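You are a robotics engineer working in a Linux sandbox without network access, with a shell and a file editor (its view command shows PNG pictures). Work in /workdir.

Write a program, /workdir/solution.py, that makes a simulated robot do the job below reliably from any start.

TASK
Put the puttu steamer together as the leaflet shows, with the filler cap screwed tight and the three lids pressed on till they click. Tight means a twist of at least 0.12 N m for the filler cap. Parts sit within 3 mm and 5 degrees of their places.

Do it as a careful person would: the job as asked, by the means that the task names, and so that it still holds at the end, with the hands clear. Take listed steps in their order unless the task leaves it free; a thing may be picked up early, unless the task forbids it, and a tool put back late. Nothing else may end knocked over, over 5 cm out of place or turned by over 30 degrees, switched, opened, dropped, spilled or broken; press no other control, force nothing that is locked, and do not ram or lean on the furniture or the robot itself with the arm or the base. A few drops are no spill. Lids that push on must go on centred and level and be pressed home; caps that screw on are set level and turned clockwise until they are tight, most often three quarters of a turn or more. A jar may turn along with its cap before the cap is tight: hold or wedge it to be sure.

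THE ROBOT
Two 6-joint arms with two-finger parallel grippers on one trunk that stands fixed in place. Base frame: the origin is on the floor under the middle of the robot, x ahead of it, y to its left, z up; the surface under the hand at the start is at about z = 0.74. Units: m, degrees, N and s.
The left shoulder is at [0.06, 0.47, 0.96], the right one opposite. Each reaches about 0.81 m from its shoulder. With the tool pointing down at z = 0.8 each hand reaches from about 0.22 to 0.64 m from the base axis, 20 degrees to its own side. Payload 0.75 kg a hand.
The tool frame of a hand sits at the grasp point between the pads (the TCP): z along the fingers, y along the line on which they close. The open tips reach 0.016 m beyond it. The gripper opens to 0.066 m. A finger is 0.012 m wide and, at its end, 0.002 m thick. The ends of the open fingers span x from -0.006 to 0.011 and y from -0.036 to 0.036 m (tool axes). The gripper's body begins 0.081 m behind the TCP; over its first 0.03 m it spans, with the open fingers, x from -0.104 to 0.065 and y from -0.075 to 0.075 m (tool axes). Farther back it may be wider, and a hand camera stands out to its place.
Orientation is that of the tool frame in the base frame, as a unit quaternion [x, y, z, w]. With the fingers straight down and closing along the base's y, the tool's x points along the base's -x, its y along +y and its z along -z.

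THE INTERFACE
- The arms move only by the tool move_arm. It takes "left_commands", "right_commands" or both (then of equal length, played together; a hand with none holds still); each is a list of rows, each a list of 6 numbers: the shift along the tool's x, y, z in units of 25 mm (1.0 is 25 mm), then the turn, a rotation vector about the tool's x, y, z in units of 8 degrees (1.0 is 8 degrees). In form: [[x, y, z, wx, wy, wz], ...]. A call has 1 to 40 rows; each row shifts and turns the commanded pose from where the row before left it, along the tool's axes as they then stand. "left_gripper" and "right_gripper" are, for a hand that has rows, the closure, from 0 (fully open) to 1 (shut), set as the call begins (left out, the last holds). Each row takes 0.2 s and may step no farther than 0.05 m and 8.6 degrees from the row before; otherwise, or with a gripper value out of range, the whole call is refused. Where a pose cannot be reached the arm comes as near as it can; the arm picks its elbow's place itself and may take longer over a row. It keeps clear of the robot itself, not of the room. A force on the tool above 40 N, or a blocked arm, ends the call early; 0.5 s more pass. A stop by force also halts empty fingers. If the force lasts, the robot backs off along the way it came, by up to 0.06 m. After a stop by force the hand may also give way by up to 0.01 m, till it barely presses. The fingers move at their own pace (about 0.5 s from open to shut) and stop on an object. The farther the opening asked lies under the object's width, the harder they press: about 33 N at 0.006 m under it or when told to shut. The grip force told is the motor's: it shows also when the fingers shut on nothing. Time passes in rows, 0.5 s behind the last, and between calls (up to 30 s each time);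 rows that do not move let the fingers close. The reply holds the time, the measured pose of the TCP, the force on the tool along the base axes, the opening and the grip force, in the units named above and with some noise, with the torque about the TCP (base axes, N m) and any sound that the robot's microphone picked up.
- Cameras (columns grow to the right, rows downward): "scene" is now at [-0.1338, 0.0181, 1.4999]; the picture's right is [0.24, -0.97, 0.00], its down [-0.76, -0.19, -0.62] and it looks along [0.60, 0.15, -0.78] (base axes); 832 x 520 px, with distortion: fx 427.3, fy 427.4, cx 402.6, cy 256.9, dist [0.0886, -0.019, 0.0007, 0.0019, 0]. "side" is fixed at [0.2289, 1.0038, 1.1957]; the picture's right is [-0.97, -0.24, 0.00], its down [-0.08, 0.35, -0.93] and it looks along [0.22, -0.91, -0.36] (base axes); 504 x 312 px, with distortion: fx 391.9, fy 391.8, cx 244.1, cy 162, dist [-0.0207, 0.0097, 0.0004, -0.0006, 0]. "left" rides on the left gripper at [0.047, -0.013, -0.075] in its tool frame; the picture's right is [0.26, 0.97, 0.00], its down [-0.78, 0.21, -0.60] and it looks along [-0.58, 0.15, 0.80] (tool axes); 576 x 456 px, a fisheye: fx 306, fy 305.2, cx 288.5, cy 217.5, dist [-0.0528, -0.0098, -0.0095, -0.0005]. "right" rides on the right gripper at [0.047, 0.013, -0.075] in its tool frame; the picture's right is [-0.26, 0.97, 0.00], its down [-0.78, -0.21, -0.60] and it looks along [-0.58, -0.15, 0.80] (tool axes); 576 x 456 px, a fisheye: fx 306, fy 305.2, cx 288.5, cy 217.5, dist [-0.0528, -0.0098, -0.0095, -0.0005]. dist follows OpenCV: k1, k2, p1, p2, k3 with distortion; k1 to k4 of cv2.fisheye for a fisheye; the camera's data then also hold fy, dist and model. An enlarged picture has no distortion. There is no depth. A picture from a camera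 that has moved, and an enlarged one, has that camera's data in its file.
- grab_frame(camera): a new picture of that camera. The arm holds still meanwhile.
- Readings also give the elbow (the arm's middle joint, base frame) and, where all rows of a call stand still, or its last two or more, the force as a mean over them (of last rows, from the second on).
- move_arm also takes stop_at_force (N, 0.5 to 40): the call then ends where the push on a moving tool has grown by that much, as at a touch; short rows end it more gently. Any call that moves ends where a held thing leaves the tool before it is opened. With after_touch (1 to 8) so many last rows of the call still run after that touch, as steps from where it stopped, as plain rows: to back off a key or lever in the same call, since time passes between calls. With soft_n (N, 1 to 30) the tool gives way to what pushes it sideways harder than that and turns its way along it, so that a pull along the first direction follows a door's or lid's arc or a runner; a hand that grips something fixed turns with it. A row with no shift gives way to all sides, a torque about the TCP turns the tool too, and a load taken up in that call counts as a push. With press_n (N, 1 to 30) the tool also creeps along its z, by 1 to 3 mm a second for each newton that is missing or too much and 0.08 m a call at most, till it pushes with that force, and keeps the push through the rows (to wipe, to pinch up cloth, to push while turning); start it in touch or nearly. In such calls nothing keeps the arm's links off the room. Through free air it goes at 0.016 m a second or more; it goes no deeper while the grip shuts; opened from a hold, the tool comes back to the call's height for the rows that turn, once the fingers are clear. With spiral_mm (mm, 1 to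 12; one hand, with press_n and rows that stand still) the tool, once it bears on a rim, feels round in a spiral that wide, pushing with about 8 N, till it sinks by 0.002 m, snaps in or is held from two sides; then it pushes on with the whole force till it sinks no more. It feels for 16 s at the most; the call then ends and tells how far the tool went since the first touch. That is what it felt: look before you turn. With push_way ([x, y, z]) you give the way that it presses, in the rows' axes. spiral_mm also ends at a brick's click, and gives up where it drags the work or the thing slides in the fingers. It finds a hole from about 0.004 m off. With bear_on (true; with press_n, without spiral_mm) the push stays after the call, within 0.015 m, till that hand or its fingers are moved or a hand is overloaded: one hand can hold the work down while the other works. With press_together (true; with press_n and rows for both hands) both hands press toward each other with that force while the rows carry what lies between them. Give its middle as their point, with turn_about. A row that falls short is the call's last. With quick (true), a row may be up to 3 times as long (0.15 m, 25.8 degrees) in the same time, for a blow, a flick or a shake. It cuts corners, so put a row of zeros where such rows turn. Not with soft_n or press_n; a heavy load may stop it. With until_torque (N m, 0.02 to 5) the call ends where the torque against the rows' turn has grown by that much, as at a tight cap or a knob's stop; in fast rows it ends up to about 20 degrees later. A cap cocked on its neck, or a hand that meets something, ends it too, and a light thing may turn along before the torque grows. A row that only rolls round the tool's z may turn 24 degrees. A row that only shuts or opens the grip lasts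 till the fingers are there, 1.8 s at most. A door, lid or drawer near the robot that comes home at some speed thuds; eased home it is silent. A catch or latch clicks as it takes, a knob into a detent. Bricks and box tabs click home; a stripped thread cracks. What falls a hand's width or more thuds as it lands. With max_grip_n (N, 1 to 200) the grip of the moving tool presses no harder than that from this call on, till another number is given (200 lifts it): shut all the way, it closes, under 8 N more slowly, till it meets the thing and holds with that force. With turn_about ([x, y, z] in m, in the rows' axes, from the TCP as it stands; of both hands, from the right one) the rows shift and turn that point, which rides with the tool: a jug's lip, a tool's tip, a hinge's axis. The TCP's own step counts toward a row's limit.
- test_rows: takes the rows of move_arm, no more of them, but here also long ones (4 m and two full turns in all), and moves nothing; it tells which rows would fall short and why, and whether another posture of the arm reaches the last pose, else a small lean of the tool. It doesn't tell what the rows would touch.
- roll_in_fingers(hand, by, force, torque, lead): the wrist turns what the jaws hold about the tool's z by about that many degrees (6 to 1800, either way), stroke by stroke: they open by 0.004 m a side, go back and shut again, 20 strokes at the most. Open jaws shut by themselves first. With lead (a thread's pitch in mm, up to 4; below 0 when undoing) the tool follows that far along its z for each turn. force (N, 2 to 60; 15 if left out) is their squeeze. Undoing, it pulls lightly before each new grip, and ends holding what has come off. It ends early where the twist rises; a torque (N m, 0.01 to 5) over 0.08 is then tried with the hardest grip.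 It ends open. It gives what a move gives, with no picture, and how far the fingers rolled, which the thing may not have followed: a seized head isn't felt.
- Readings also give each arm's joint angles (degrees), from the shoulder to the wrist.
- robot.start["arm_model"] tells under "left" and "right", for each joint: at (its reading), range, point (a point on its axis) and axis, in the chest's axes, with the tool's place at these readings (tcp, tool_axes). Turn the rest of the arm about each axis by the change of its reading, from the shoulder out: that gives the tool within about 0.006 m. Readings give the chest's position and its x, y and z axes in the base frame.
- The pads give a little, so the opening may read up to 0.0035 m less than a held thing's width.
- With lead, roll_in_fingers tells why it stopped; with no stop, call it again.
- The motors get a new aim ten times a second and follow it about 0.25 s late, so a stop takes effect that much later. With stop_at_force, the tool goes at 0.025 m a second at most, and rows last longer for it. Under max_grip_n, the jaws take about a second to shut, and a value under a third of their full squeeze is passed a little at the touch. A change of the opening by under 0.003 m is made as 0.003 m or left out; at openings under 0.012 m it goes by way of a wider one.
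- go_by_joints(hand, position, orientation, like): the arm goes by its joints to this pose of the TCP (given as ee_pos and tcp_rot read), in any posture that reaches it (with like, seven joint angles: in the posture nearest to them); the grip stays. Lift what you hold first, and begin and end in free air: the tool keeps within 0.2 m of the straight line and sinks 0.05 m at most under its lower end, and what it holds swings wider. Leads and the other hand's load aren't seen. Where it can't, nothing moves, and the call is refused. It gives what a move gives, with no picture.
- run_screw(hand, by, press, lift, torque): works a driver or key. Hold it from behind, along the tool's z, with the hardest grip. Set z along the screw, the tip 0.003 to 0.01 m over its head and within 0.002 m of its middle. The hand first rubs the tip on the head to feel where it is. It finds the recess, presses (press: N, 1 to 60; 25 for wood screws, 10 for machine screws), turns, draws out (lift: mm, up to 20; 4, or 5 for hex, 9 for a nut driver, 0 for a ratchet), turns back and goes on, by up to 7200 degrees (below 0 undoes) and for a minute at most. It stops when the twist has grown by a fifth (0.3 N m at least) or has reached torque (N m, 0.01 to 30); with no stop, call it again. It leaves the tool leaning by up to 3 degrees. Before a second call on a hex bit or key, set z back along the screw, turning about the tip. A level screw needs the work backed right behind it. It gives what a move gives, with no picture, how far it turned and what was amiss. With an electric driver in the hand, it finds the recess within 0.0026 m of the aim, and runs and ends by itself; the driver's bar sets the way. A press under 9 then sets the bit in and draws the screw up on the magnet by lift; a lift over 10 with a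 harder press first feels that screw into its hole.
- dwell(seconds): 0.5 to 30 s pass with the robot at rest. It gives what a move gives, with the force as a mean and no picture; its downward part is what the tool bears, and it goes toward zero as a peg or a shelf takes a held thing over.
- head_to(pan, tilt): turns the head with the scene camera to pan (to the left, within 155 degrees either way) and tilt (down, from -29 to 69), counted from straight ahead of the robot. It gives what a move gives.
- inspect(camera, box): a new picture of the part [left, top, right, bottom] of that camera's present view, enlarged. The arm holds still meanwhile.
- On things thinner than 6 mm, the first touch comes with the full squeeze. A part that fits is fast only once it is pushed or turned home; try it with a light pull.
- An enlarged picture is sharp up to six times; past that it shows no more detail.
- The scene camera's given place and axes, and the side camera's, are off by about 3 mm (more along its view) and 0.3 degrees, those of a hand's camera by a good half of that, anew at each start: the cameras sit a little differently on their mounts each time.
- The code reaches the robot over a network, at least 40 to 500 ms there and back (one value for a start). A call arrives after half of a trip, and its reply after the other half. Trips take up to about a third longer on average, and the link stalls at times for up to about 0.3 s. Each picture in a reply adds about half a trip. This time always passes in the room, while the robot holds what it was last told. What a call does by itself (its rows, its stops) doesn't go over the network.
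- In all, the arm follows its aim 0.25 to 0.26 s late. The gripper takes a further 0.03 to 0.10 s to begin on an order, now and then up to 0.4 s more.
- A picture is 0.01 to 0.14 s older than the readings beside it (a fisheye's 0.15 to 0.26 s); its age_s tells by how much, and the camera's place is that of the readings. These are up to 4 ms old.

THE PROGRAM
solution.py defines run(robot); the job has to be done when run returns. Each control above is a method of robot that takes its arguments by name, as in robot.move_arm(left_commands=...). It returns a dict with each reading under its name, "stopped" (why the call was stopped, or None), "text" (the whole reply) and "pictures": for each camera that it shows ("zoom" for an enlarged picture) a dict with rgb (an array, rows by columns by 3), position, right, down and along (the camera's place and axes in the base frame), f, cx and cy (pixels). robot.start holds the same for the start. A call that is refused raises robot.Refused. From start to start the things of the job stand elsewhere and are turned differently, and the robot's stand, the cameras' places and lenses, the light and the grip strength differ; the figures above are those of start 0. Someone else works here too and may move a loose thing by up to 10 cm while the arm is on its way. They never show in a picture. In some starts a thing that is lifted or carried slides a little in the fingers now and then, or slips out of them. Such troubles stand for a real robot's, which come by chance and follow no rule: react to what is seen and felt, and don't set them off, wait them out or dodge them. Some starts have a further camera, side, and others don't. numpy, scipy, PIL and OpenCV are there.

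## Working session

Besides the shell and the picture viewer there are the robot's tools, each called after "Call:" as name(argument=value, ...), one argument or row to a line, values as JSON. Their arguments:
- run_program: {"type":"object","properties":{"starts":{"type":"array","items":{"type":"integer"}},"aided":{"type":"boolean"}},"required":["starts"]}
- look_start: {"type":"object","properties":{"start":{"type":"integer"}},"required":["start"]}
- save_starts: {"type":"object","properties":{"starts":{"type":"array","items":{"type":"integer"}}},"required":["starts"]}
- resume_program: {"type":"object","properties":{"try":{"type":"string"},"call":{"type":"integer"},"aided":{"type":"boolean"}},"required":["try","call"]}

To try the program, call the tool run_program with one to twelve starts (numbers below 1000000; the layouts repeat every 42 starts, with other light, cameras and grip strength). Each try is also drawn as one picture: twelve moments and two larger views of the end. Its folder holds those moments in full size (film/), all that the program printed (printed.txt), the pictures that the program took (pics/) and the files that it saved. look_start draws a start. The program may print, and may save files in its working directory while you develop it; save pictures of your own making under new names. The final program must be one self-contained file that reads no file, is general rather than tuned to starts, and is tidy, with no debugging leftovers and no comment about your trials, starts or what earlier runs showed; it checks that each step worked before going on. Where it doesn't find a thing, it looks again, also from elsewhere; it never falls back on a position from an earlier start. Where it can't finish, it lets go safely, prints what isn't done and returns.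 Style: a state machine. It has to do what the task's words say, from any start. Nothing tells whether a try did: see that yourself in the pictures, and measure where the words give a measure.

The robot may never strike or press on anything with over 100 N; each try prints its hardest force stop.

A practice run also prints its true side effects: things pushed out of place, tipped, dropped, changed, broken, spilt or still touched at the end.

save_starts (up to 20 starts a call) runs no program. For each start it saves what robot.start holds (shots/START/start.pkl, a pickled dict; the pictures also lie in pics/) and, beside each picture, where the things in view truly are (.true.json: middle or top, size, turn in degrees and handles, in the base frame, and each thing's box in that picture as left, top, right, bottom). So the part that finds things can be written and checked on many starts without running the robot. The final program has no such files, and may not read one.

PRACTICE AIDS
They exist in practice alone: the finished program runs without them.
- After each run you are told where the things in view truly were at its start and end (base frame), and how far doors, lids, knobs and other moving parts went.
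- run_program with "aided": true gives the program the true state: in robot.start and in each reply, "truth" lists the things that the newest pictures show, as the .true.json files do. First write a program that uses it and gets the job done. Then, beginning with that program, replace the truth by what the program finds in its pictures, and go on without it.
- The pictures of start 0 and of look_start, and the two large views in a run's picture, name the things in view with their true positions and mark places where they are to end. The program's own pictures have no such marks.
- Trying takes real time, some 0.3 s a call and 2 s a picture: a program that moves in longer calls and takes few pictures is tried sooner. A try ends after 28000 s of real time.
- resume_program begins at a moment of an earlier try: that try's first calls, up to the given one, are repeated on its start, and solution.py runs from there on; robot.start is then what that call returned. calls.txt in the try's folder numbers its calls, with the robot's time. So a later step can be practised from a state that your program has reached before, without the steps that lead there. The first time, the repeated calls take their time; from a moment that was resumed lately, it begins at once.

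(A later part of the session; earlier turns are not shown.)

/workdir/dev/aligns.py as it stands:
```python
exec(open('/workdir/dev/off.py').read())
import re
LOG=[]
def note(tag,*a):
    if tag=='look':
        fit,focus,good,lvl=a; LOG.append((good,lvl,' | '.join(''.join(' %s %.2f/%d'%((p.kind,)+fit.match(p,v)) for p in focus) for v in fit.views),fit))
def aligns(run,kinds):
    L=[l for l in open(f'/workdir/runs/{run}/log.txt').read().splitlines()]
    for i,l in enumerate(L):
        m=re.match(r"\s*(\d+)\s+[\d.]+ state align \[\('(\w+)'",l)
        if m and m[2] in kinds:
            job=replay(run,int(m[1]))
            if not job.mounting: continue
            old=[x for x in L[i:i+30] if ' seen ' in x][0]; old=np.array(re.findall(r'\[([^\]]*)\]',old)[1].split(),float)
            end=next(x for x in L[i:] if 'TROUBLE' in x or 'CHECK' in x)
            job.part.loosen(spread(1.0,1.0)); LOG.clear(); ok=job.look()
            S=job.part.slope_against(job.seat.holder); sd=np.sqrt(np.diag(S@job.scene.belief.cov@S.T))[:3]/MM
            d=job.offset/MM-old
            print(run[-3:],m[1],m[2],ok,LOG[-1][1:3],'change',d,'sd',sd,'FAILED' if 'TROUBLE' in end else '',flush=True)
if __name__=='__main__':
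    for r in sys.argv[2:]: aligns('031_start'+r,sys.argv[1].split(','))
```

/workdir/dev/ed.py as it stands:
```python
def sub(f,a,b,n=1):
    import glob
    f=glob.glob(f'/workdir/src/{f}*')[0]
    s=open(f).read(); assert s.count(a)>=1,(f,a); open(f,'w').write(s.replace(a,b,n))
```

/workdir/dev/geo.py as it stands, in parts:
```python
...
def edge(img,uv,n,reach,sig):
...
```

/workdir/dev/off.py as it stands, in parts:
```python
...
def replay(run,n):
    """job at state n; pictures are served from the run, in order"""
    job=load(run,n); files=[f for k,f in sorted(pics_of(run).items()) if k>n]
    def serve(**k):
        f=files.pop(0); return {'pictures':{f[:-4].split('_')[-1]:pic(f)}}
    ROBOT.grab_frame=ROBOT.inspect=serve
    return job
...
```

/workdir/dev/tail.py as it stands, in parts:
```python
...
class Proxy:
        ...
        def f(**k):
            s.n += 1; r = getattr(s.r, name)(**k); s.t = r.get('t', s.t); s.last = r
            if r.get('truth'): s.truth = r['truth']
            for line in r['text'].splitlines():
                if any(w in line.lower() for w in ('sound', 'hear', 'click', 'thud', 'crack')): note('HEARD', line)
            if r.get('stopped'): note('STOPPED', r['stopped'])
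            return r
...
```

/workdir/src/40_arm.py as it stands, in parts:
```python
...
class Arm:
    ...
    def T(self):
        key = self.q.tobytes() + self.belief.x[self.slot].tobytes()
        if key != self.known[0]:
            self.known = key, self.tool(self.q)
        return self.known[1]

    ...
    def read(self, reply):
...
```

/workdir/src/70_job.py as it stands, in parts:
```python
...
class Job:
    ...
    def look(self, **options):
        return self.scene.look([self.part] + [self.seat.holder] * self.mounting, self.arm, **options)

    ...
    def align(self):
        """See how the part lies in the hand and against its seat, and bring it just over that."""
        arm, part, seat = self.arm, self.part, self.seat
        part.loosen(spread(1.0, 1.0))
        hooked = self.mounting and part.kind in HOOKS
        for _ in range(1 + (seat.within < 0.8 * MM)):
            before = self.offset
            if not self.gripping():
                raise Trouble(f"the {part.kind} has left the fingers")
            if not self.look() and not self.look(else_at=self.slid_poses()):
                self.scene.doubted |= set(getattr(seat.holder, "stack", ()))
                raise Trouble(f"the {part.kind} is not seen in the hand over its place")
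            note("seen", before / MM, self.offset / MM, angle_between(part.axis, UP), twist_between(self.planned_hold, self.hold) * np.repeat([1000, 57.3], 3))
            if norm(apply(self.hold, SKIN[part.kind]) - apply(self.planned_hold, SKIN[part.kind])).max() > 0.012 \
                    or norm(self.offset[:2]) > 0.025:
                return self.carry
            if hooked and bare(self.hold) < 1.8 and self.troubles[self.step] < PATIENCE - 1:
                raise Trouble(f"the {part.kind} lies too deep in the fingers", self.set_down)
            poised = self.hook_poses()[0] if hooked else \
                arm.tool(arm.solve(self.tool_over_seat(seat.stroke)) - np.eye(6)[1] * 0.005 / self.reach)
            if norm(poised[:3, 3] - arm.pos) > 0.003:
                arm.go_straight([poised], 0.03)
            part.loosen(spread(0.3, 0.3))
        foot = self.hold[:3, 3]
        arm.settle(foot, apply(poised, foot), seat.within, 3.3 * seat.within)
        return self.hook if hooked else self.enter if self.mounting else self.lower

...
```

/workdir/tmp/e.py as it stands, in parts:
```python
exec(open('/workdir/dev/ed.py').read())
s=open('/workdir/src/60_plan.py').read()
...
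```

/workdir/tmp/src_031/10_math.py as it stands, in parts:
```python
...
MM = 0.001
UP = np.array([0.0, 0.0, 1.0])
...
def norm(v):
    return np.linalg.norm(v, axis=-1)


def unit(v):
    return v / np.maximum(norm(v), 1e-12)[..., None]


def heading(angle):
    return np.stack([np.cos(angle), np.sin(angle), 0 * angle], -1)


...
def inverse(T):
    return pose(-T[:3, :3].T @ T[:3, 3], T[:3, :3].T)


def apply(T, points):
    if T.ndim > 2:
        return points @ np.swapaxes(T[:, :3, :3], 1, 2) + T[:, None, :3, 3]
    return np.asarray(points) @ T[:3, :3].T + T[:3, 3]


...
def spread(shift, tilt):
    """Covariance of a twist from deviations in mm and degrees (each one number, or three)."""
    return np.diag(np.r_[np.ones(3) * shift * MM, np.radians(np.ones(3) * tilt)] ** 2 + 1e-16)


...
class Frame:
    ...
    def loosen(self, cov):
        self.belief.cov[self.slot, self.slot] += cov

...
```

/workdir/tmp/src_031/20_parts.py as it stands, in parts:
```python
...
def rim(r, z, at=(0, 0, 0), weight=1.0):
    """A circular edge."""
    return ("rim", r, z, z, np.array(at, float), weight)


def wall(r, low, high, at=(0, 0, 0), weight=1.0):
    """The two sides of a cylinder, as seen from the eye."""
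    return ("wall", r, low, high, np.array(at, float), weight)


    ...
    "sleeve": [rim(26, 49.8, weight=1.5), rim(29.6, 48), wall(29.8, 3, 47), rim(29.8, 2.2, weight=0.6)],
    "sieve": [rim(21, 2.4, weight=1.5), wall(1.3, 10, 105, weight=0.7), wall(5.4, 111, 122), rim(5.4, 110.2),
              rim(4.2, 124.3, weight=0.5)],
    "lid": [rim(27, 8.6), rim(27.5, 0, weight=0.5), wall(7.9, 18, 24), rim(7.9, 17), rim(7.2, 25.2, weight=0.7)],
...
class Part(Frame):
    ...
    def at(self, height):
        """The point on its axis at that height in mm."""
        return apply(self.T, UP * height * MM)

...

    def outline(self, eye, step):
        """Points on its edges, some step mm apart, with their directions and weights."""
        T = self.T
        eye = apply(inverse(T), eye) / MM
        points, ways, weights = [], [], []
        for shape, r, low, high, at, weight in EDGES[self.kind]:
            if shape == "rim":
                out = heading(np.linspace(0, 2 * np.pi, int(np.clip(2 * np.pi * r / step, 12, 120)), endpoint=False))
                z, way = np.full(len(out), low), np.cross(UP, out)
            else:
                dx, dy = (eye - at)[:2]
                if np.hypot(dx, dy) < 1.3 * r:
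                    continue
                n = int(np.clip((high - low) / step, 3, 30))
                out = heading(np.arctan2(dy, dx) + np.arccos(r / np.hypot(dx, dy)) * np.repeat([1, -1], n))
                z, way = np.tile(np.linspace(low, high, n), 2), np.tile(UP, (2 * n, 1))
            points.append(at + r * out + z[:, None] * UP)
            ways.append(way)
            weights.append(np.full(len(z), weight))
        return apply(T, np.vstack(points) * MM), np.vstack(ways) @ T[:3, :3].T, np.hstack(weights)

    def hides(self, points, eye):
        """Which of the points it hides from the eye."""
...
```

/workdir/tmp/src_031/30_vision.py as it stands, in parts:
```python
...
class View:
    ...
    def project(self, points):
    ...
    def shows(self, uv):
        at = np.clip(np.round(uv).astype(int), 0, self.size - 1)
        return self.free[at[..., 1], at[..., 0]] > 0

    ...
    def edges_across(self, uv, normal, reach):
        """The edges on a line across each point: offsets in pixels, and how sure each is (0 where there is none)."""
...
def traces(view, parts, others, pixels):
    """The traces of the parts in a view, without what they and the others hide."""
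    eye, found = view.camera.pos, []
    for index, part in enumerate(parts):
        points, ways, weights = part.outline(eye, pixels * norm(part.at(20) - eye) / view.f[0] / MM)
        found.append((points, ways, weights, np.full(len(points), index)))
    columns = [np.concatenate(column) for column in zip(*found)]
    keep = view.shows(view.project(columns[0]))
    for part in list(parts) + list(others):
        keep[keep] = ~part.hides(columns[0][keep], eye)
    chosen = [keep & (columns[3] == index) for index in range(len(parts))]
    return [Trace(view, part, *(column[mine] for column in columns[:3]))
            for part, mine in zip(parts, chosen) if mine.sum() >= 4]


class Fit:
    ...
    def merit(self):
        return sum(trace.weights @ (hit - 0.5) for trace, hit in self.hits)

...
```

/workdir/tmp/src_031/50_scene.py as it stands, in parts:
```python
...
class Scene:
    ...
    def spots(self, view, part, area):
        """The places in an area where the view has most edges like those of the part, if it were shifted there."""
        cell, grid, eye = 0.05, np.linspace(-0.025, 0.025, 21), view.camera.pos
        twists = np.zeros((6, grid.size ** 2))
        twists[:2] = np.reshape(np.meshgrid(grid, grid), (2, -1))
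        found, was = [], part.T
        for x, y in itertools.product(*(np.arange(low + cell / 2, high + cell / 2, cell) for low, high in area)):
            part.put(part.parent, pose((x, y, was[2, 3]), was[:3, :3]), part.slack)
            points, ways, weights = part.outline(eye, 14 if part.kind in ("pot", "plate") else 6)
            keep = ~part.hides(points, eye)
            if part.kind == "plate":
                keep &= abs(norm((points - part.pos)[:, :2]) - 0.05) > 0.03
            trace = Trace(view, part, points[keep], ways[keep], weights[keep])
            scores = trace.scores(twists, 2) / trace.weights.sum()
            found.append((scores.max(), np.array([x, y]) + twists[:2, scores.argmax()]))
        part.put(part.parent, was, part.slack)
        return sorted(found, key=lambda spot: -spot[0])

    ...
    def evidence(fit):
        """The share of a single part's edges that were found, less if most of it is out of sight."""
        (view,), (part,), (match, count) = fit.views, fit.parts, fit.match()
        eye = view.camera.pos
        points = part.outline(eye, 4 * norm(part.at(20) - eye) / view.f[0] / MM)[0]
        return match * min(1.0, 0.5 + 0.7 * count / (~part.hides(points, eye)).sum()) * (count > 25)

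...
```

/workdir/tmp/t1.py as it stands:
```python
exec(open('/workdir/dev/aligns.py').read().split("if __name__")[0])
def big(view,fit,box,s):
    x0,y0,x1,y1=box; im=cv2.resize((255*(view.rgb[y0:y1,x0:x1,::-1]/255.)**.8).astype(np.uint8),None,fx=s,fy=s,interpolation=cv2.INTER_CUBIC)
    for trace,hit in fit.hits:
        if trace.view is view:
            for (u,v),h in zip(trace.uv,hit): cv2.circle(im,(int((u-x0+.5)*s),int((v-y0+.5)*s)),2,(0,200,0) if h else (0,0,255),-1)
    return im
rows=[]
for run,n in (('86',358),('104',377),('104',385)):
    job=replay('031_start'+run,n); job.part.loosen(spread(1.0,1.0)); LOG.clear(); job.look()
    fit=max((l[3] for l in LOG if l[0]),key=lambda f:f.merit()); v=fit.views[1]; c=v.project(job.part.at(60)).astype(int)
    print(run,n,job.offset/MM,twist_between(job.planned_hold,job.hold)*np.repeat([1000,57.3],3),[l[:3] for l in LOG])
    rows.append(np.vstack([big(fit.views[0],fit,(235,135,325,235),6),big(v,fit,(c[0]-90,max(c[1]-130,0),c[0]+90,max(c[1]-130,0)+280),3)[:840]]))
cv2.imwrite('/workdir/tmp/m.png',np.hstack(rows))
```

View /workdir/tmp/m.png

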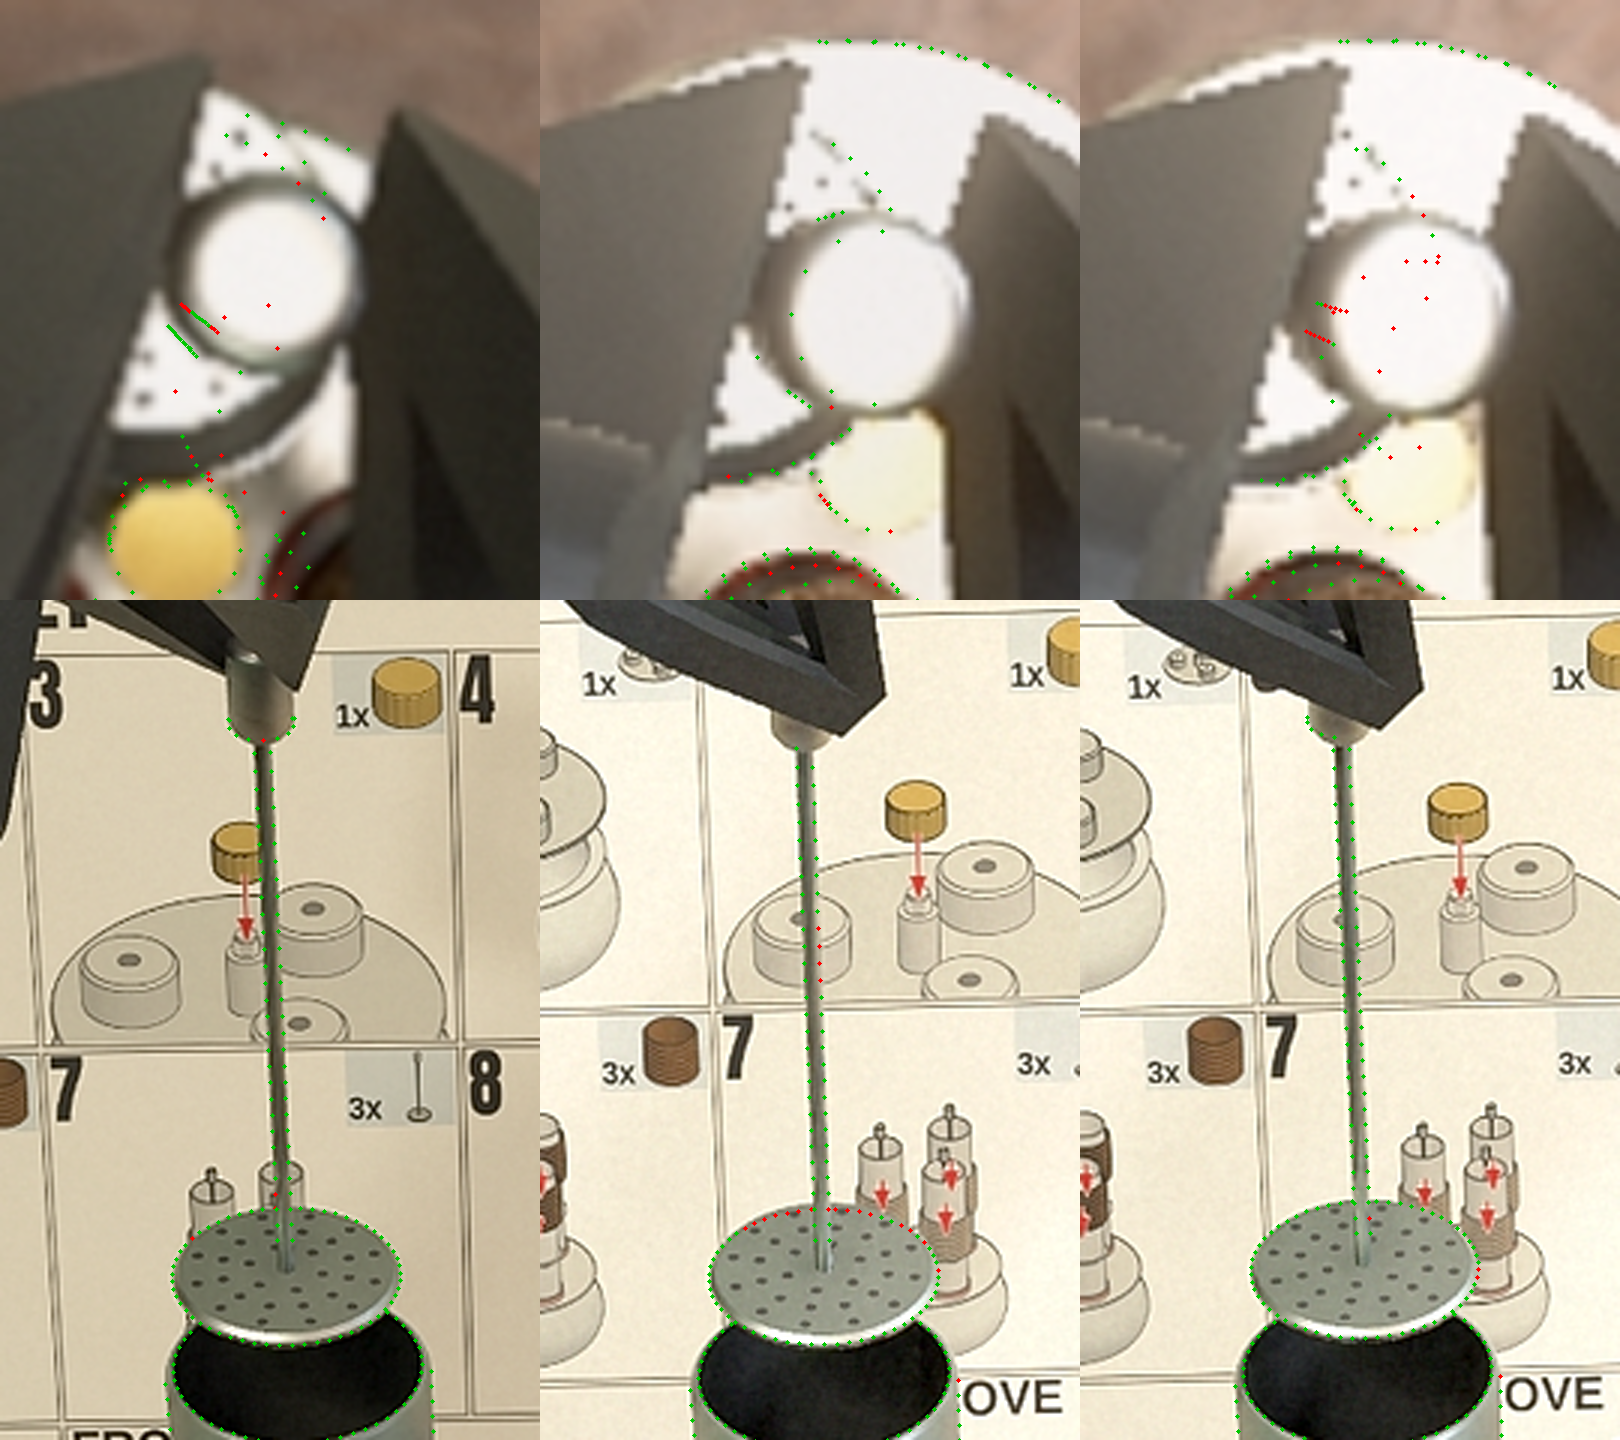

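```bash
cd /workdir && python3 - <<'EOF'
exec(open('dev/ed.py').read())
sub('20','''def wall(r, low, high''','''def brow(r, z, weight=1.0):
    """The top of a cylinder, where it stands against the background."""
    return ("brow", r, z, z, np.zeros(3), weight)


def wall(r, low, high''')
sub('20','''              rim(4.2, 124.3, weight=0.5)],''','''              brow(5.4, 122.6, 1.5), rim(4.2, 124.3)],''')
sub('20','''            if shape == "rim":
                out = heading(np.linspace(0, 2 * np.pi, int(np.clip(2 * np.pi * r / step, 12, 120)), endpoint=False))
''','''            step = angle * norm(eye - at - (low + high) / 2 * UP)
            if shape != "wall":
                out = heading(np.linspace(0, 2 * np.pi, int(np.clip(2 * np.pi * r / step, 12, 120)), endpoint=False))
                out = out[out @ eye < r] if shape == "brow" else out
''')
sub('20','''    def outline(self, eye, step):
        """Points on its edges, some step mm apart, with their directions and weights."""''','''    def outline(self, eye, angle):
        """Points on its edges, about that angle apart for the eye, with their directions and weights."""''')
sub('30','part.outline(eye, pixels * norm(part.at(20) - eye) / view.f[0] / MM)','part.outline(eye, pixels / view.f[0])')
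sub('50','part.outline(eye, 14 if part.kind in ("pot", "plate") else 6)','part.outline(eye, (14 if part.kind in ("pot", "plate") else 6) * MM / norm(part.pos - eye))')
sub('50','part.outline(eye, 4 * norm(part.at(20) - eye) / view.f[0] / MM)[0]','part.outline(eye, 4 / view.f[0])[0]')
EOF
python3 tmp/t1.py; (python3 dev/aligns.py sieve 74 86 104 75 76 77 > tmp/a1.txt & python3 dev/aligns.py sieve 78 79 80 81 88 90 > tmp/a2.txt; wait); cat tmp/a1.txt tmp/a2.txt | sed 's/sieve True//; s/sd \[.*\]//'
```

```text
86 358 [ -1.43   0.95 155.16] [-0.26 -0.25 -1.47  0.9   0.43  0.48] [(np.True_, 0, ' sieve 0.56/78 tube 0.17/6 |  sieve 0.97/128 tube 0.98/98'), (np.True_, 1, ' sieve 0.54/78 tube 0.33/6 |  sieve 0.96/128 tube 0.98/98'), (np.True_, 3, ' sieve 0.78/48 tube 0.57/14 |  sieve 0.84/124 tube 0.98/98')]
104 377 [  0.73  -0.78 155.1 ] [-0.15 -1.4  -0.85 -0.5  -0.81 -0.3 ] [(np.True_, 0, ' sieve 0.92/58 tube 1.00/7 |  sieve 0.79/116 tube 0.98/86')]
104 385 [  5.4    0.   152.98] [-0.75 -4.3   3.5   0.31 -0.56  0.14] [(np.True_, 0, ' sieve 0.88/50 tube 1.00/12 |  sieve 0.94/122 tube 0.97/85')]
t74 474  (0, ' sieve 0.75/55 tube 0.00/0 |  sieve 0.99/118 tube 0.96/98') change [ 1.11 -0.41 -0.96]  
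t74 498  (0, ' sieve 0.82/52 tube 0.00/0 |  sieve 0.93/120 tube 0.98/146') change [ 0.39 -0.48 -0.66]  
t74 524  (0, ' sieve 0.94/52 tube 0.00/0 |  sieve 0.97/123 tube 0.99/142') change [ 0.51 -0.69 -0.72]  FAILED
t74 540  (0, ' sieve 0.79/52 tube 1.00/6 |  sieve 0.99/121 tube 0.98/141') change [ 0.74 -1.06 -1.06]  
t86 349  (1, ' sieve 0.77/52 tube 0.57/14 |  sieve 0.89/107 tube 0.97/94') change [ 2.74  0.11 -2.23]  FAILED
t86 358  (3, ' sieve 0.78/48 tube 0.57/14 |  sieve 0.84/124 tube 0.98/98') change [-1.1  -0.08  0.77]  FAILED
t86 379  (0, ' sieve 0.93/61 tube 0.89/9 |  sieve 0.93/111 tube 0.99/97') change [ 0.05  0.02 -0.11]  
t86 399  (0, ' sieve 0.88/59 tube 0.57/14 |  sieve 0.95/81 tube 0.97/163') change [ 0.26  0.92 -0.76]  
t86 421  (0, ' sieve 0.89/60 tube 0.86/7 |  sieve 0.99/122 tube 0.98/164') change [ 1.15 -1.05 -1.19]  
104 364  (0, ' sieve 0.91/58 tube 0.50/10 |  sieve 0.95/116 tube 0.99/84') change [ 1.18  0.15 -0.98]  FAILED
104 377  (0, ' sieve 0.92/58 tube 1.00/7 |  sieve 0.79/116 tube 0.98/86') change [ 0.09  0.19 -0.75]  FAILED
104 385  (0, ' sieve 0.88/50 tube 1.00/12 |  sieve 0.94/122 tube 0.97/85') change [ 4.61  0.39 -3.33]  FAILED
104 407  (0, ' sieve 0.96/53 tube 0.75/8 |  sieve 0.95/118 tube 0.98/85') change [ 1.16  0.27 -0.92]  
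104 426  (0, ' sieve 0.89/56 tube 0.00/0 |  sieve 0.96/116 tube 0.99/157') change [-1.08  0.54  0.87]  
104 447  (0, ' sieve 0.84/54 tube 0.73/11 |  sieve 0.98/116 tube 0.97/170') change [ 0.22 -0.13 -0.2 ]  
t75 472  (0, ' sieve 0.74/89 tube 0.00/0 |  sieve 0.99/116 tube 0.99/83') change [-0.96  1.12  1.11]  
t75 493  (0, ' sieve 0.85/53 tube 0.80/5 |  sieve 0.99/119 tube 0.99/169') change [-0.51  0.44  0.57]  
t75 516  (0, ' sieve 0.86/60 tube 0.83/6 |  sieve 0.98/120 tube 0.98/172') change [-0.38  0.39  0.46]  
t76 356  (0, ' sieve 0.86/54 tube 0.60/5 |  sieve 0.98/114 tube 0.96/94') change [ 0.85 -0.02 -0.62]  
t76 379  (0, ' sieve 0.83/54 tube 0.71/7 |  sieve 0.93/116 tube 0.96/141') change [ 0.2  -0.19 -0.24]  
t76 400  (0, ' sieve 0.77/57 tube 0.00/7 |  sieve 0.99/116 tube 0.95/163') change [-0.14  0.    0.09]  
t77 323  (0, ' sieve 0.87/56 tube 0.91/11 |  sieve 0.91/86 tube 0.99/84') change [ 0.6   0.05 -0.44]  
t77 344  (0, ' sieve 0.86/55 tube 0.00/0 |  sieve 0.99/83 tube 0.96/163') change [ 1.1  -0.58 -1.  ]  
t77 365  (0, ' sieve 0.90/55 tube 0.75/4 |  sieve 0.99/123 tube 0.96/168') change [ 0.52 -0.18 -0.49]  
t78 407  (0, ' sieve 0.82/65 tube 0.80/5 |  sieve 0.91/116 tube 0.98/97') change [ 2.99 -0.19 -2.14]  
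t78 435  (0, ' sieve 0.86/55 tube 0.00/0 |  sieve 0.97/119 tube 0.94/158') change [ 0.08 -0.08 -0.11]  
t78 457  (0, ' sieve 0.95/53 tube 0.50/12 |  sieve 0.94/115 tube 0.97/167') change [ 0.15 -0.09 -0.14]  
t79 426  (0, ' sieve 0.94/52 tube 0.88/8 |  sieve 0.99/93 tube 0.96/112') change [ 0.78 -0.25 -0.61]  
t79 446  (0, ' sieve 0.92/54 tube 0.25/4 |  sieve 0.96/123 tube 0.94/160') change [ 0.5  -0.34 -0.51]  
t79 471  (0, ' sieve 0.87/59 tube 0.58/12 |  sieve 0.99/119 tube 0.97/165') change [-0.15 -0.23  0.18]  
t80 330  (0, ' sieve 0.84/57 tube 0.40/5 |  sieve 0.93/86 tube 0.93/97') change [ 0.57  0.16 -0.45]  
t80 350  (0, ' sieve 0.81/59 tube 0.50/4 |  sieve 0.68/81 tube 0.96/136') change [ 0.76  0.33 -1.  ]  
t80 370  (0, ' sieve 0.91/58 tube 0.00/0 |  sieve 0.95/118 tube 0.97/159') change [ 0.73  0.05 -0.59]  
t81 396  (0, ' sieve 0.68/56 tube 0.64/14 |  sieve 0.95/117 tube 1.00/92') change [ 1.12 -0.48 -0.86]  
t81 417  (0, ' sieve 0.83/54 tube 0.92/13 |  sieve 0.94/122 tube 0.94/158') change [ 1.15 -2.25 -1.97]  
t81 442  (0, ' sieve 0.93/57 tube 1.00/7 |  sieve 0.97/123 tube 0.97/161') change [ 1.09 -0.74 -1.1 ]  
t88 349  (0, ' sieve 0.88/55 tube 0.60/5 |  sieve 0.95/116 tube 0.98/140') change [ 0.06  0.01 -0.06]  
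t88 377  (0, ' sieve 0.85/54 tube 0.67/6 |  sieve 0.94/87 tube 0.95/100') change [ 0.66 -0.42 -0.6 ]  
t88 398  (0, ' sieve 0.91/55 tube 0.00/0 |  sieve 0.96/119 tube 0.96/165') change [ 0.9  -0.73 -1.05]  
t90 323  (0, ' sieve 0.88/54 tube 0.94/16 |  sieve 0.95/70 tube 0.97/82') change [ 0.52  0.08 -0.3 ]  
t90 343  (0, ' sieve 0.77/52 tube 0.73/11 |  sieve 0.96/123 tube 0.96/154') change [ 1.39 -0.37 -1.01]  
t90 367  (0, ' sieve 0.87/58 tube 1.00/5 |  sieve 0.96/113 tube 0.96/145') change [-0.79  0.26  0.51]  
```

```bash
cd /workdir && python3 - <<'EOF'
exec(open('dev/ed.py').read())
sub('20','''"sieve": [rim(21, 2.4, weight=1.5), wall(1.3, 10, 105, weight=0.7), wall(5.4, 111, 122), rim(5.4, 110.2),
              brow''','''"sieve": [rim(21, 2.4, weight=1.3), rim(21, 0), wall(1.3, 10, 105, weight=0.7), wall(5.4, 111, 122), rim(5.4, 110.2),
              brow''')
EOF
python3 tmp/t1.py; (python3 dev/aligns.py sieve 74 86 104 75 76 77 > tmp/a1.txt & python3 dev/aligns.py sieve 78 79 80 81 88 90 > tmp/a2.txt; wait); cat tmp/a1.txt tmp/a2.txt | sed 's/sieve True//; s/sd \[.*\]//' | awk 'NR<=16 || /0\.[0-8].\/(1..|8.|7.) tube 0.9/'
```

```text
86 358 [  0.24   1.19 155.23] [ 0.61 -0.87 -1.62 -0.19 -2.82 -0.1 ] [(np.True_, 0, ' sieve 0.70/62 tube 0.57/14 |  sieve 0.68/156 tube 0.98/98'), (np.True_, 1, ' sieve 0.77/63 tube 0.64/14 |  sieve 0.85/153 tube 0.98/99')]
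104 377 [  0.57  -0.75 155.25] [-0.19 -1.28 -1.03 -0.55 -0.87 -0.33] [(np.True_, 0, ' sieve 0.92/69 tube 1.00/7 |  sieve 0.73/150 tube 0.98/86')]
104 385 [  1.27  -0.24 157.23] [-0.38 -0.48 -0.88 -1.37 -1.5  -0.85] [(np.True_, 0, ' sieve 0.90/66 tube 1.00/7 |  sieve 0.89/148 tube 0.97/87')]
t74 474  (0, ' sieve 0.70/67 tube 0.00/0 |  sieve 0.85/151 tube 0.96/98') change [ 0.88 -0.33 -0.75]  
t74 498  (0, ' sieve 0.83/62 tube 0.00/0 |  sieve 0.82/155 tube 0.98/145') change [ 0.31 -0.41 -0.51]  
t74 524  (0, ' sieve 0.93/61 tube 0.00/0 |  sieve 0.86/160 tube 0.99/142') change [ 0.45 -0.62 -0.61]  FAILED
t74 540  (0, ' sieve 0.75/63 tube 1.00/6 |  sieve 0.86/158 tube 0.98/141') change [ 0.75 -1.13 -1.08]  
t86 349  (0, ' sieve 0.67/61 tube 0.33/6 |  sieve 0.88/135 tube 0.95/94') change [1.16 0.44 0.64]  FAILED
t86 358  (1, ' sieve 0.77/63 tube 0.64/14 |  sieve 0.85/153 tube 0.98/99') change [0.57 0.16 0.84]  FAILED
t86 379  (0, ' sieve 0.92/75 tube 1.00/8 |  sieve 0.80/144 tube 0.99/97') change [-0.13 -0.01  0.1 ]  
t86 399  (0, ' sieve 0.92/72 tube 0.64/14 |  sieve 0.75/116 tube 0.96/163') change [ 0.07  0.64 -0.46]  
t86 421  (0, ' sieve 0.90/72 tube 0.86/7 |  sieve 0.87/157 tube 0.98/164') change [ 1.06 -0.92 -1.06]  
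104 364  (0, ' sieve 0.83/71 tube 0.50/6 |  sieve 0.80/150 tube 0.99/84') change [ 0.8   0.1  -0.66]  FAILED
104 377  (0, ' sieve 0.92/69 tube 1.00/7 |  sieve 0.73/150 tube 0.98/86') change [-0.07  0.22 -0.6 ]  FAILED
104 385  (0, ' sieve 0.90/66 tube 1.00/7 |  sieve 0.89/148 tube 0.97/87') change [0.48 0.15 0.92]  FAILED
104 407  (0, ' sieve 0.97/63 tube 0.75/8 |  sieve 0.83/150 tube 0.98/85') change [ 1.16  0.23 -0.85]  
104 426  (0, ' sieve 0.89/68 tube 0.00/0 |  sieve 0.81/152 tube 0.99/157') change [-1.28  0.63  1.08]  
104 447  (0, ' sieve 0.84/63 tube 0.73/11 |  sieve 0.85/152 tube 0.97/170') change [ 0.13 -0.07 -0.11]  
t75 472  (0, ' sieve 0.74/110 tube 0.00/0 |  sieve 0.83/152 tube 0.99/83') change [-0.99  1.08  1.12]  
t75 493  (0, ' sieve 0.86/64 tube 0.75/4 |  sieve 0.85/156 tube 0.99/169') change [-0.53  0.5   0.62]  
t75 516  (0, ' sieve 0.88/72 tube 0.83/6 |  sieve 0.85/158 tube 0.98/172') change [-0.43  0.5   0.58]  
t76 356  (0, ' sieve 0.84/64 tube 0.60/5 |  sieve 0.86/147 tube 0.96/94') change [ 0.82 -0.02 -0.53]  
t76 379  (0, ' sieve 0.85/67 tube 0.71/7 |  sieve 0.77/152 tube 0.96/141') change [ 0.01 -0.09 -0.03]  
t76 400  (0, ' sieve 0.71/70 tube 0.00/4 |  sieve 0.84/151 tube 0.95/163') change [-0.42 -0.01  0.36]  
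t77 323  (0, ' sieve 0.88/65 tube 0.88/8 |  sieve 0.77/119 tube 0.99/84') change [ 1.57  0.18 -1.02]  
t77 344  (0, ' sieve 0.87/66 tube 0.00/0 |  sieve 0.76/120 tube 0.96/163') change [ 0.99 -0.52 -0.79]  
t77 365  (0, ' sieve 0.93/66 tube 0.75/4 |  sieve 0.83/161 tube 0.96/168') change [ 1.54 -0.54 -1.22]  
t78 407  (0, ' sieve 0.86/80 tube 0.67/6 |  sieve 0.75/149 tube 0.98/97') change [ 3.08 -0.19 -2.12]  
t78 435  (0, ' sieve 0.89/69 tube 0.00/0 |  sieve 0.81/155 tube 0.94/158') change [-0.01 -0.03  0.02]  
t78 457  (0, ' sieve 0.87/72 tube 1.00/4 |  sieve 0.77/151 tube 0.97/167') change [-1.47  2.04  2.04]  
t79 426  (0, ' sieve 0.93/63 tube 0.88/8 |  sieve 0.83/125 tube 0.96/112') change [ 0.7  -0.2  -0.49]  
t79 446  (0, ' sieve 0.92/64 tube 0.25/4 |  sieve 0.83/159 tube 0.94/160') change [ 0.41 -0.21 -0.36]  
t79 471  (0, ' sieve 0.90/67 tube 0.58/12 |  sieve 0.86/159 tube 0.97/165') change [ 0.3   0.97 -0.81]  
t80 330  (0, ' sieve 0.83/70 tube 0.40/5 |  sieve 0.71/118 tube 0.93/97') change [ 0.41  0.14 -0.17]  
t80 350  (0, ' sieve 0.86/68 tube 0.75/8 |  sieve 0.80/115 tube 0.96/136') change [ 2.27  0.74 -0.41]  
t80 370  (0, ' sieve 0.87/70 tube 0.00/0 |  sieve 0.78/153 tube 0.97/159') change [ 0.36  0.06 -0.26]  
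t81 417  (0, ' sieve 0.88/65 tube 1.00/8 |  sieve 0.83/155 tube 0.94/158') change [ 1.1  -2.11 -1.74]  
t81 442  (0, ' sieve 0.93/69 tube 1.00/7 |  sieve 0.83/158 tube 0.97/161') change [ 1.06 -0.69 -1.02]  
t88 349  (0, ' sieve 0.89/66 tube 0.60/5 |  sieve 0.79/150 tube 0.98/140') change [-0.06 -0.01  0.06]  
t88 377  (0, ' sieve 0.83/65 tube 0.80/5 |  sieve 0.78/120 tube 0.95/100') change [ 0.46 -0.35 -0.4 ]  
t88 398  (0, ' sieve 0.85/66 tube 0.00/0 |  sieve 0.77/155 tube 0.96/166') change [-0.03  0.02  0.01]  
t90 323  (0, ' sieve 0.87/66 tube 0.94/16 |  sieve 0.76/100 tube 0.97/82') change [ 0.39  0.06 -0.15]  
t90 343  (0, ' sieve 0.77/60 tube 0.73/11 |  sieve 0.83/155 tube 0.96/154') change [ 1.32 -0.35 -0.92]  
t90 367  (0, ' sieve 0.88/70 tube 1.00/5 |  sieve 0.84/145 tube 0.96/146') change [-0.99  0.33  0.65]  
```

View /workdir/tmp/m.png

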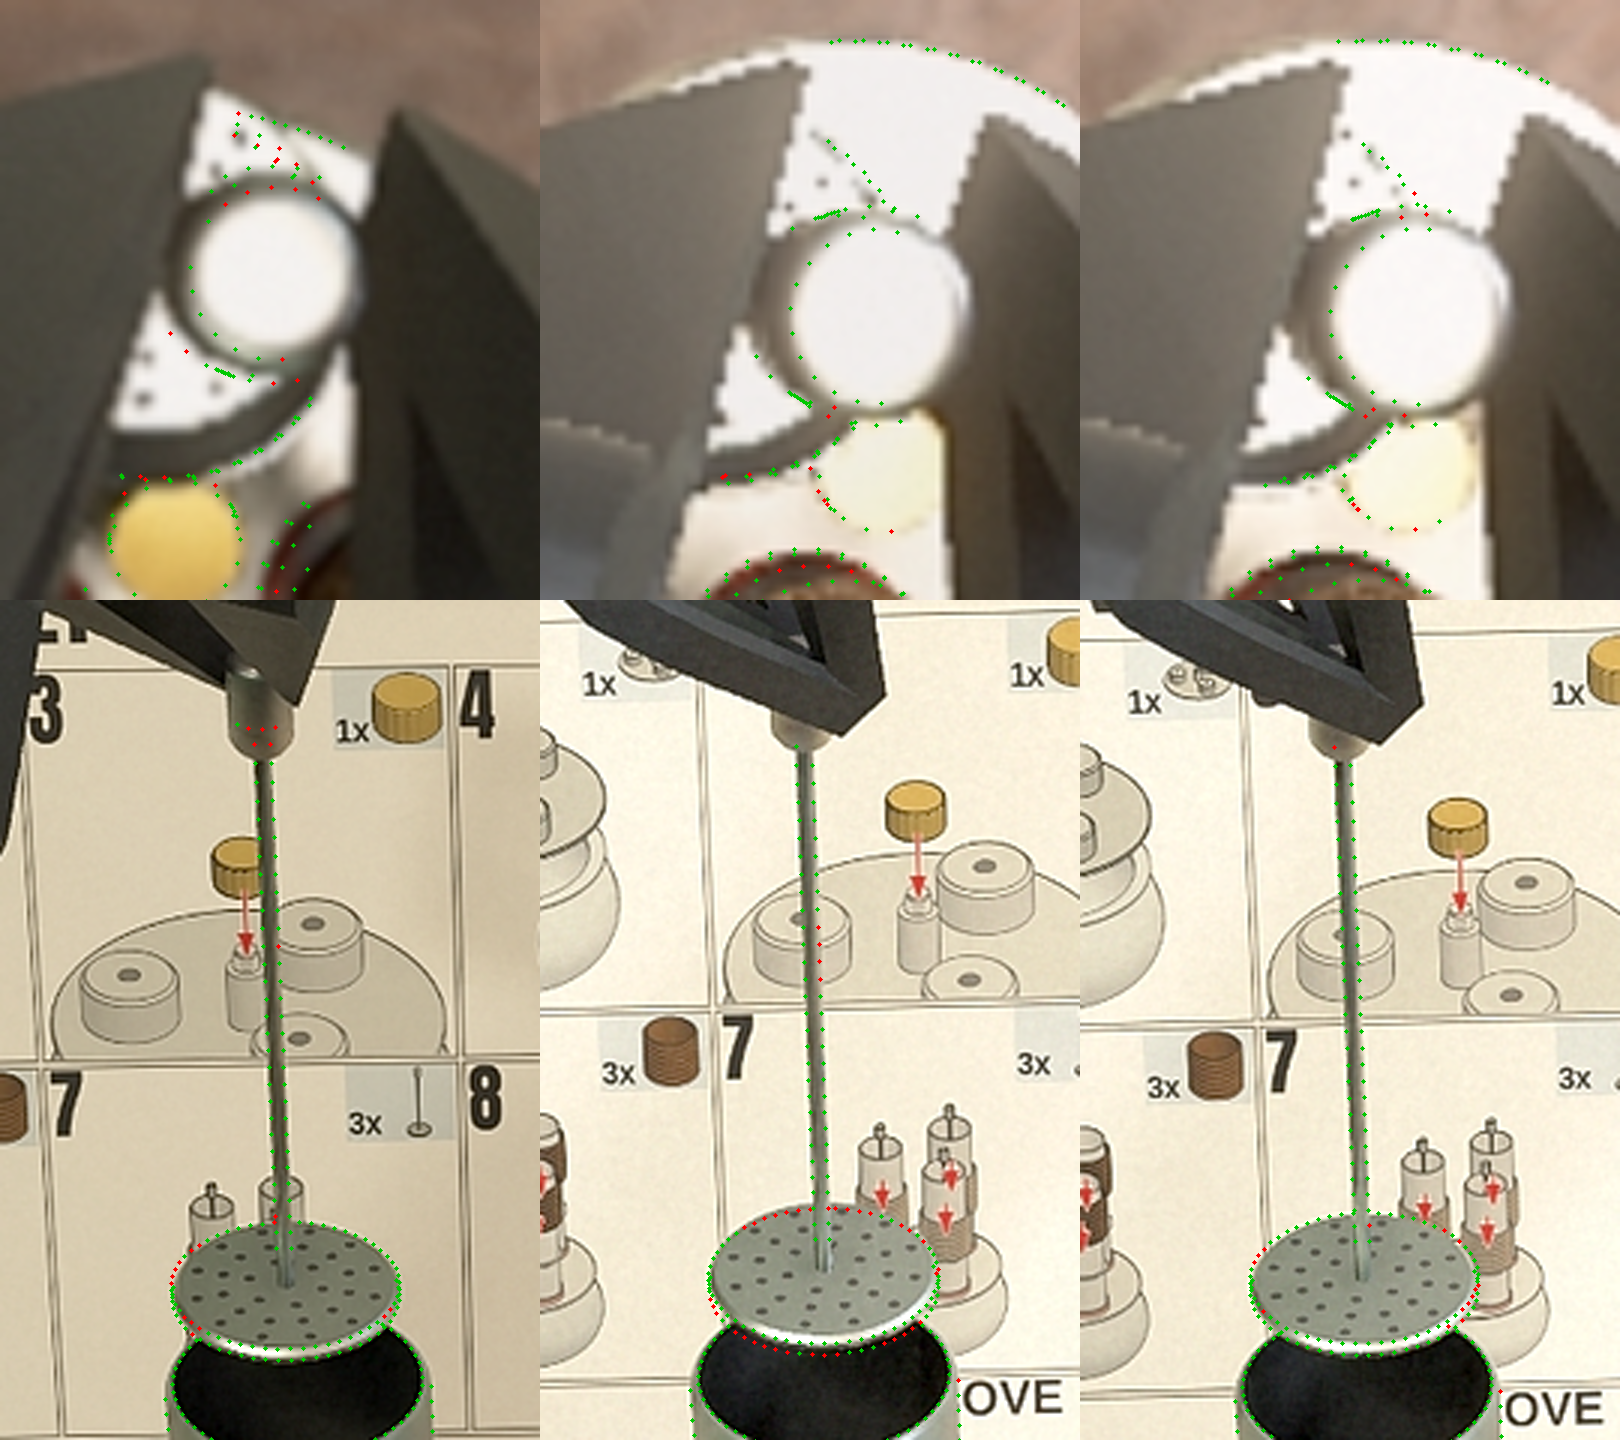

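```bash
cd /workdir && python3 - <<'EOF'
exec(open('dev/ed.py').read())
sub('20','''def brow(r, z, weight=1.0):
    """The top of a cylinder, where it stands against the background."""
    return ("brow", r, z, z, np.zeros(3), weight)
''','''def arc(side, r, z, weight=1.0):
    """The "near" or "far" side of a circular edge."""
    return (side, r, z, z, np.zeros(3), weight)
''')
sub('20','''out = out[out @ eye < r] if shape == "brow" else out''','''out = out if shape == "rim" else out[(out @ eye > r) == (shape == "near")]''')
sub('20','''"sieve": [rim(21, 2.4, weight=1.3), rim(21, 0), wall(1.3, 10, 105, weight=0.7), wall(5.4, 111, 122), rim(5.4, 110.2),
              brow(5.4, 122.6, 1.5), rim(4.2, 124.3)],''','''"sieve": [rim(21, 2.4, weight=1.3), arc("near", 21, 0), wall(1.3, 10, 105, weight=0.7), wall(5.4, 111, 122),
              rim(5.4, 110.2), arc("far", 5.4, 122.6, 1.5), rim(4.2, 124.3)],''')
EOF
cat > tmp/t2.py <<'EOF'
exec(open('/workdir/dev/aligns.py').read().split("if __name__")[0])
# edge offsets (mm, outward) of the disc's arcs in the head's views and of the knob's in the hand's, after a fit
res={}
for run,ns in (('74',(474,498)),('75',(472,493,516)),('76',(356,379,400)),('77',(323,344,365)),('79',(426,446,471)),('88',(349,377,398)),('90',(323,343,367))):
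  for n in ns:
    job=replay('031_start'+run,n); job.part.loosen(spread(1.0,1.0)); LOG.clear(); job.look(); p=job.part
    fit=max((l[3] for l in LOG if l[0]),key=lambda f:f.merit())
    row=[]
    for v,tests in ((fit.views[1],[('far',21,2.4),('near',21,2.4),('near',21,0),('side',21,1.2),('near',5.4,110.2)]),(fit.views[0],[('far',5.4,122.6),('any',4.2,124.3),('near',5.4,110.2),('any',21,2.4)])):
        eye=apply(inverse(p.T),v.camera.pos); e=unit(eye*(1,1,0))
        for side,r,z in tests:
            out=heading(np.linspace(0,2*np.pi,72,endpoint=False)); c=out@e
            out=out[{'far':c<-.6,'near':c>.6,'side':abs(c)<.2,'any':c<2}[side]]
            P=apply(p.T,(r*out+z*UP)*MM); uv=v.project(P); t=v.project(P+1e-4*np.cross(UP,out)@p.T[:3,:3].T)-uv; nrm=unit(t)[:,::-1]*(1,-1)
            nrm*=np.sign(((v.project(P+1e-4*out@p.T[:3,:3].T)-uv)*nrm).sum(1))[:,None]
            ok=v.shows(uv)&~p.hides(P,v.camera.pos)
            if ok.sum()<3: row.append(np.nan); continue
            off,sure=v.edges_across(uv[ok],nrm[ok],3); m=sure*np.exp(-.5*(off/1.5)**2); k=m.argmax(1); good=m.max(1)>.15
            row.append(np.median(off[np.arange(len(k)),k][good])*norm(P.mean(0)-v.camera.pos)/v.f[0]/MM if good.sum()>2 else np.nan)
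    res[run,n]=row; print(run,n,np.array(row),LOG[-1][2],flush=True)
print(np.nanmedian(np.array(list(res.values())),0))
EOF
python3 tmp/t2.py
```

```text
74 474 [ 0.36  0.32 -1.21 -0.06   nan   nan -0.16 -0.23  0.36]  sieve 0.77/55 tube 0.00/0 |  sieve 0.83/145 tube 0.96/98
74 498 [ 0.45  0.25 -1.11 -0.02   nan   nan -0.01 -0.1  -0.01]  sieve 0.82/52 tube 0.00/0 |  sieve 0.82/149 tube 0.98/146
75 472 [ 0.16  0.1  -1.29 -0.09   nan  0.02  0.2  -0.32 -0.36]  sieve 0.76/91 tube 0.00/0 |  sieve 0.82/146 tube 0.99/83
75 493 [ 0.13  0.02 -1.18 -0.03   nan -0.58  0.13  0.02 -0.12]  sieve 0.85/53 tube 0.75/4 |  sieve 0.85/150 tube 0.99/169
75 516 [ 0.01  0.03 -1.32 -0.15   nan   nan  0.02 -0.1  -0.14]  sieve 0.87/60 tube 0.83/6 |  sieve 0.85/151 tube 0.98/172
76 356 [ 0.2   0.14 -1.28 -0.1    nan   nan  0.13 -0.23 -0.14]  sieve 0.89/54 tube 0.60/5 |  sieve 0.85/142 tube 0.96/94
76 379 [ 0.13  0.13 -1.24 -0.09   nan   nan  0.22 -0.36  0.08]  sieve 0.83/54 tube 0.71/7 |  sieve 0.77/146 tube 0.96/141
76 400 [ 0.22  0.1  -1.37 -0.07   nan   nan  0.23 -0.23  0.54]  sieve 0.78/57 tube 0.00/7 |  sieve 0.84/145 tube 0.95/163
77 323 [ 0.31  0.47 -1.09 -0.09   nan   nan -0.14  0.01  0.23]  sieve 0.88/56 tube 0.91/11 |  sieve 0.75/115 tube 0.98/84
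77 344 [ 0.19  0.18 -1.09 -0.12   nan   nan -0.23 -0.32  0.03]  sieve 0.86/55 tube 0.00/0 |  sieve 0.76/112 tube 0.96/163
77 365 [ 0.19  0.22 -1.34 -0.1   0.33   nan -0.14 -0.12  0.21]  sieve 0.87/55 tube 0.75/4 |  sieve 0.82/153 tube 0.96/168
79 426 [ 0.19  0.1  -1.23  0.1    nan   nan -0.01 -0.25 -0.11]  sieve 0.92/53 tube 0.88/8 |  sieve 0.83/119 tube 0.96/112
79 446 [ 0.14  0.08 -1.01  0.08  0.11   nan -0.08 -0.4  -0.03]  sieve 0.90/54 tube 0.25/4 |  sieve 0.82/152 tube 0.94/160
79 471 [ 0.21  0.07 -1.31 -0.01   nan   nan  0.   -0.16  0.24]  sieve 0.86/59 tube 0.67/12 |  sieve 0.86/149 tube 0.97/165
88 349 [ 0.21  0.16 -1.28 -0.28   nan   nan  0.17 -0.16 -0.15]  sieve 0.87/55 tube 0.80/5 |  sieve 0.80/144 tube 0.98/141
88 377 [-1.24 -0.12  0.11 -0.57   nan   nan -0.04 -0.12 -0.39]  sieve 0.84/55 tube 0.80/5 |  sieve 0.77/113 tube 0.94/101
88 398 [ 0.33  0.3  -1.24  0.02   nan   nan  0.   -0.27 -0.22]  sieve 0.94/55 tube 0.00/0 |  sieve 0.76/149 tube 0.96/166
90 323 [ 0.2   0.19 -1.09 -0.21   nan  0.23 -0.1  -0.32 -0.02]  sieve 0.89/53 tube 0.94/16 |  sieve 0.77/96 tube 0.97/82
90 343 [ 0.15  0.15 -1.22 -0.08 -0.37   nan -0.22 -0.62 -0.11]  sieve 0.80/51 tube 0.73/11 |  sieve 0.82/150 tube 0.96/154
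90 367 [ 0.31  0.31 -1.36  0.04   nan   nan -0.04 -0.02  0.35]  sieve 0.86/57 tube 1.00/5 |  sieve 0.81/141 tube 0.96/146
[ 0.19  0.14 -1.23 -0.08  0.11  0.02 -0.01 -0.23 -0.03]
```

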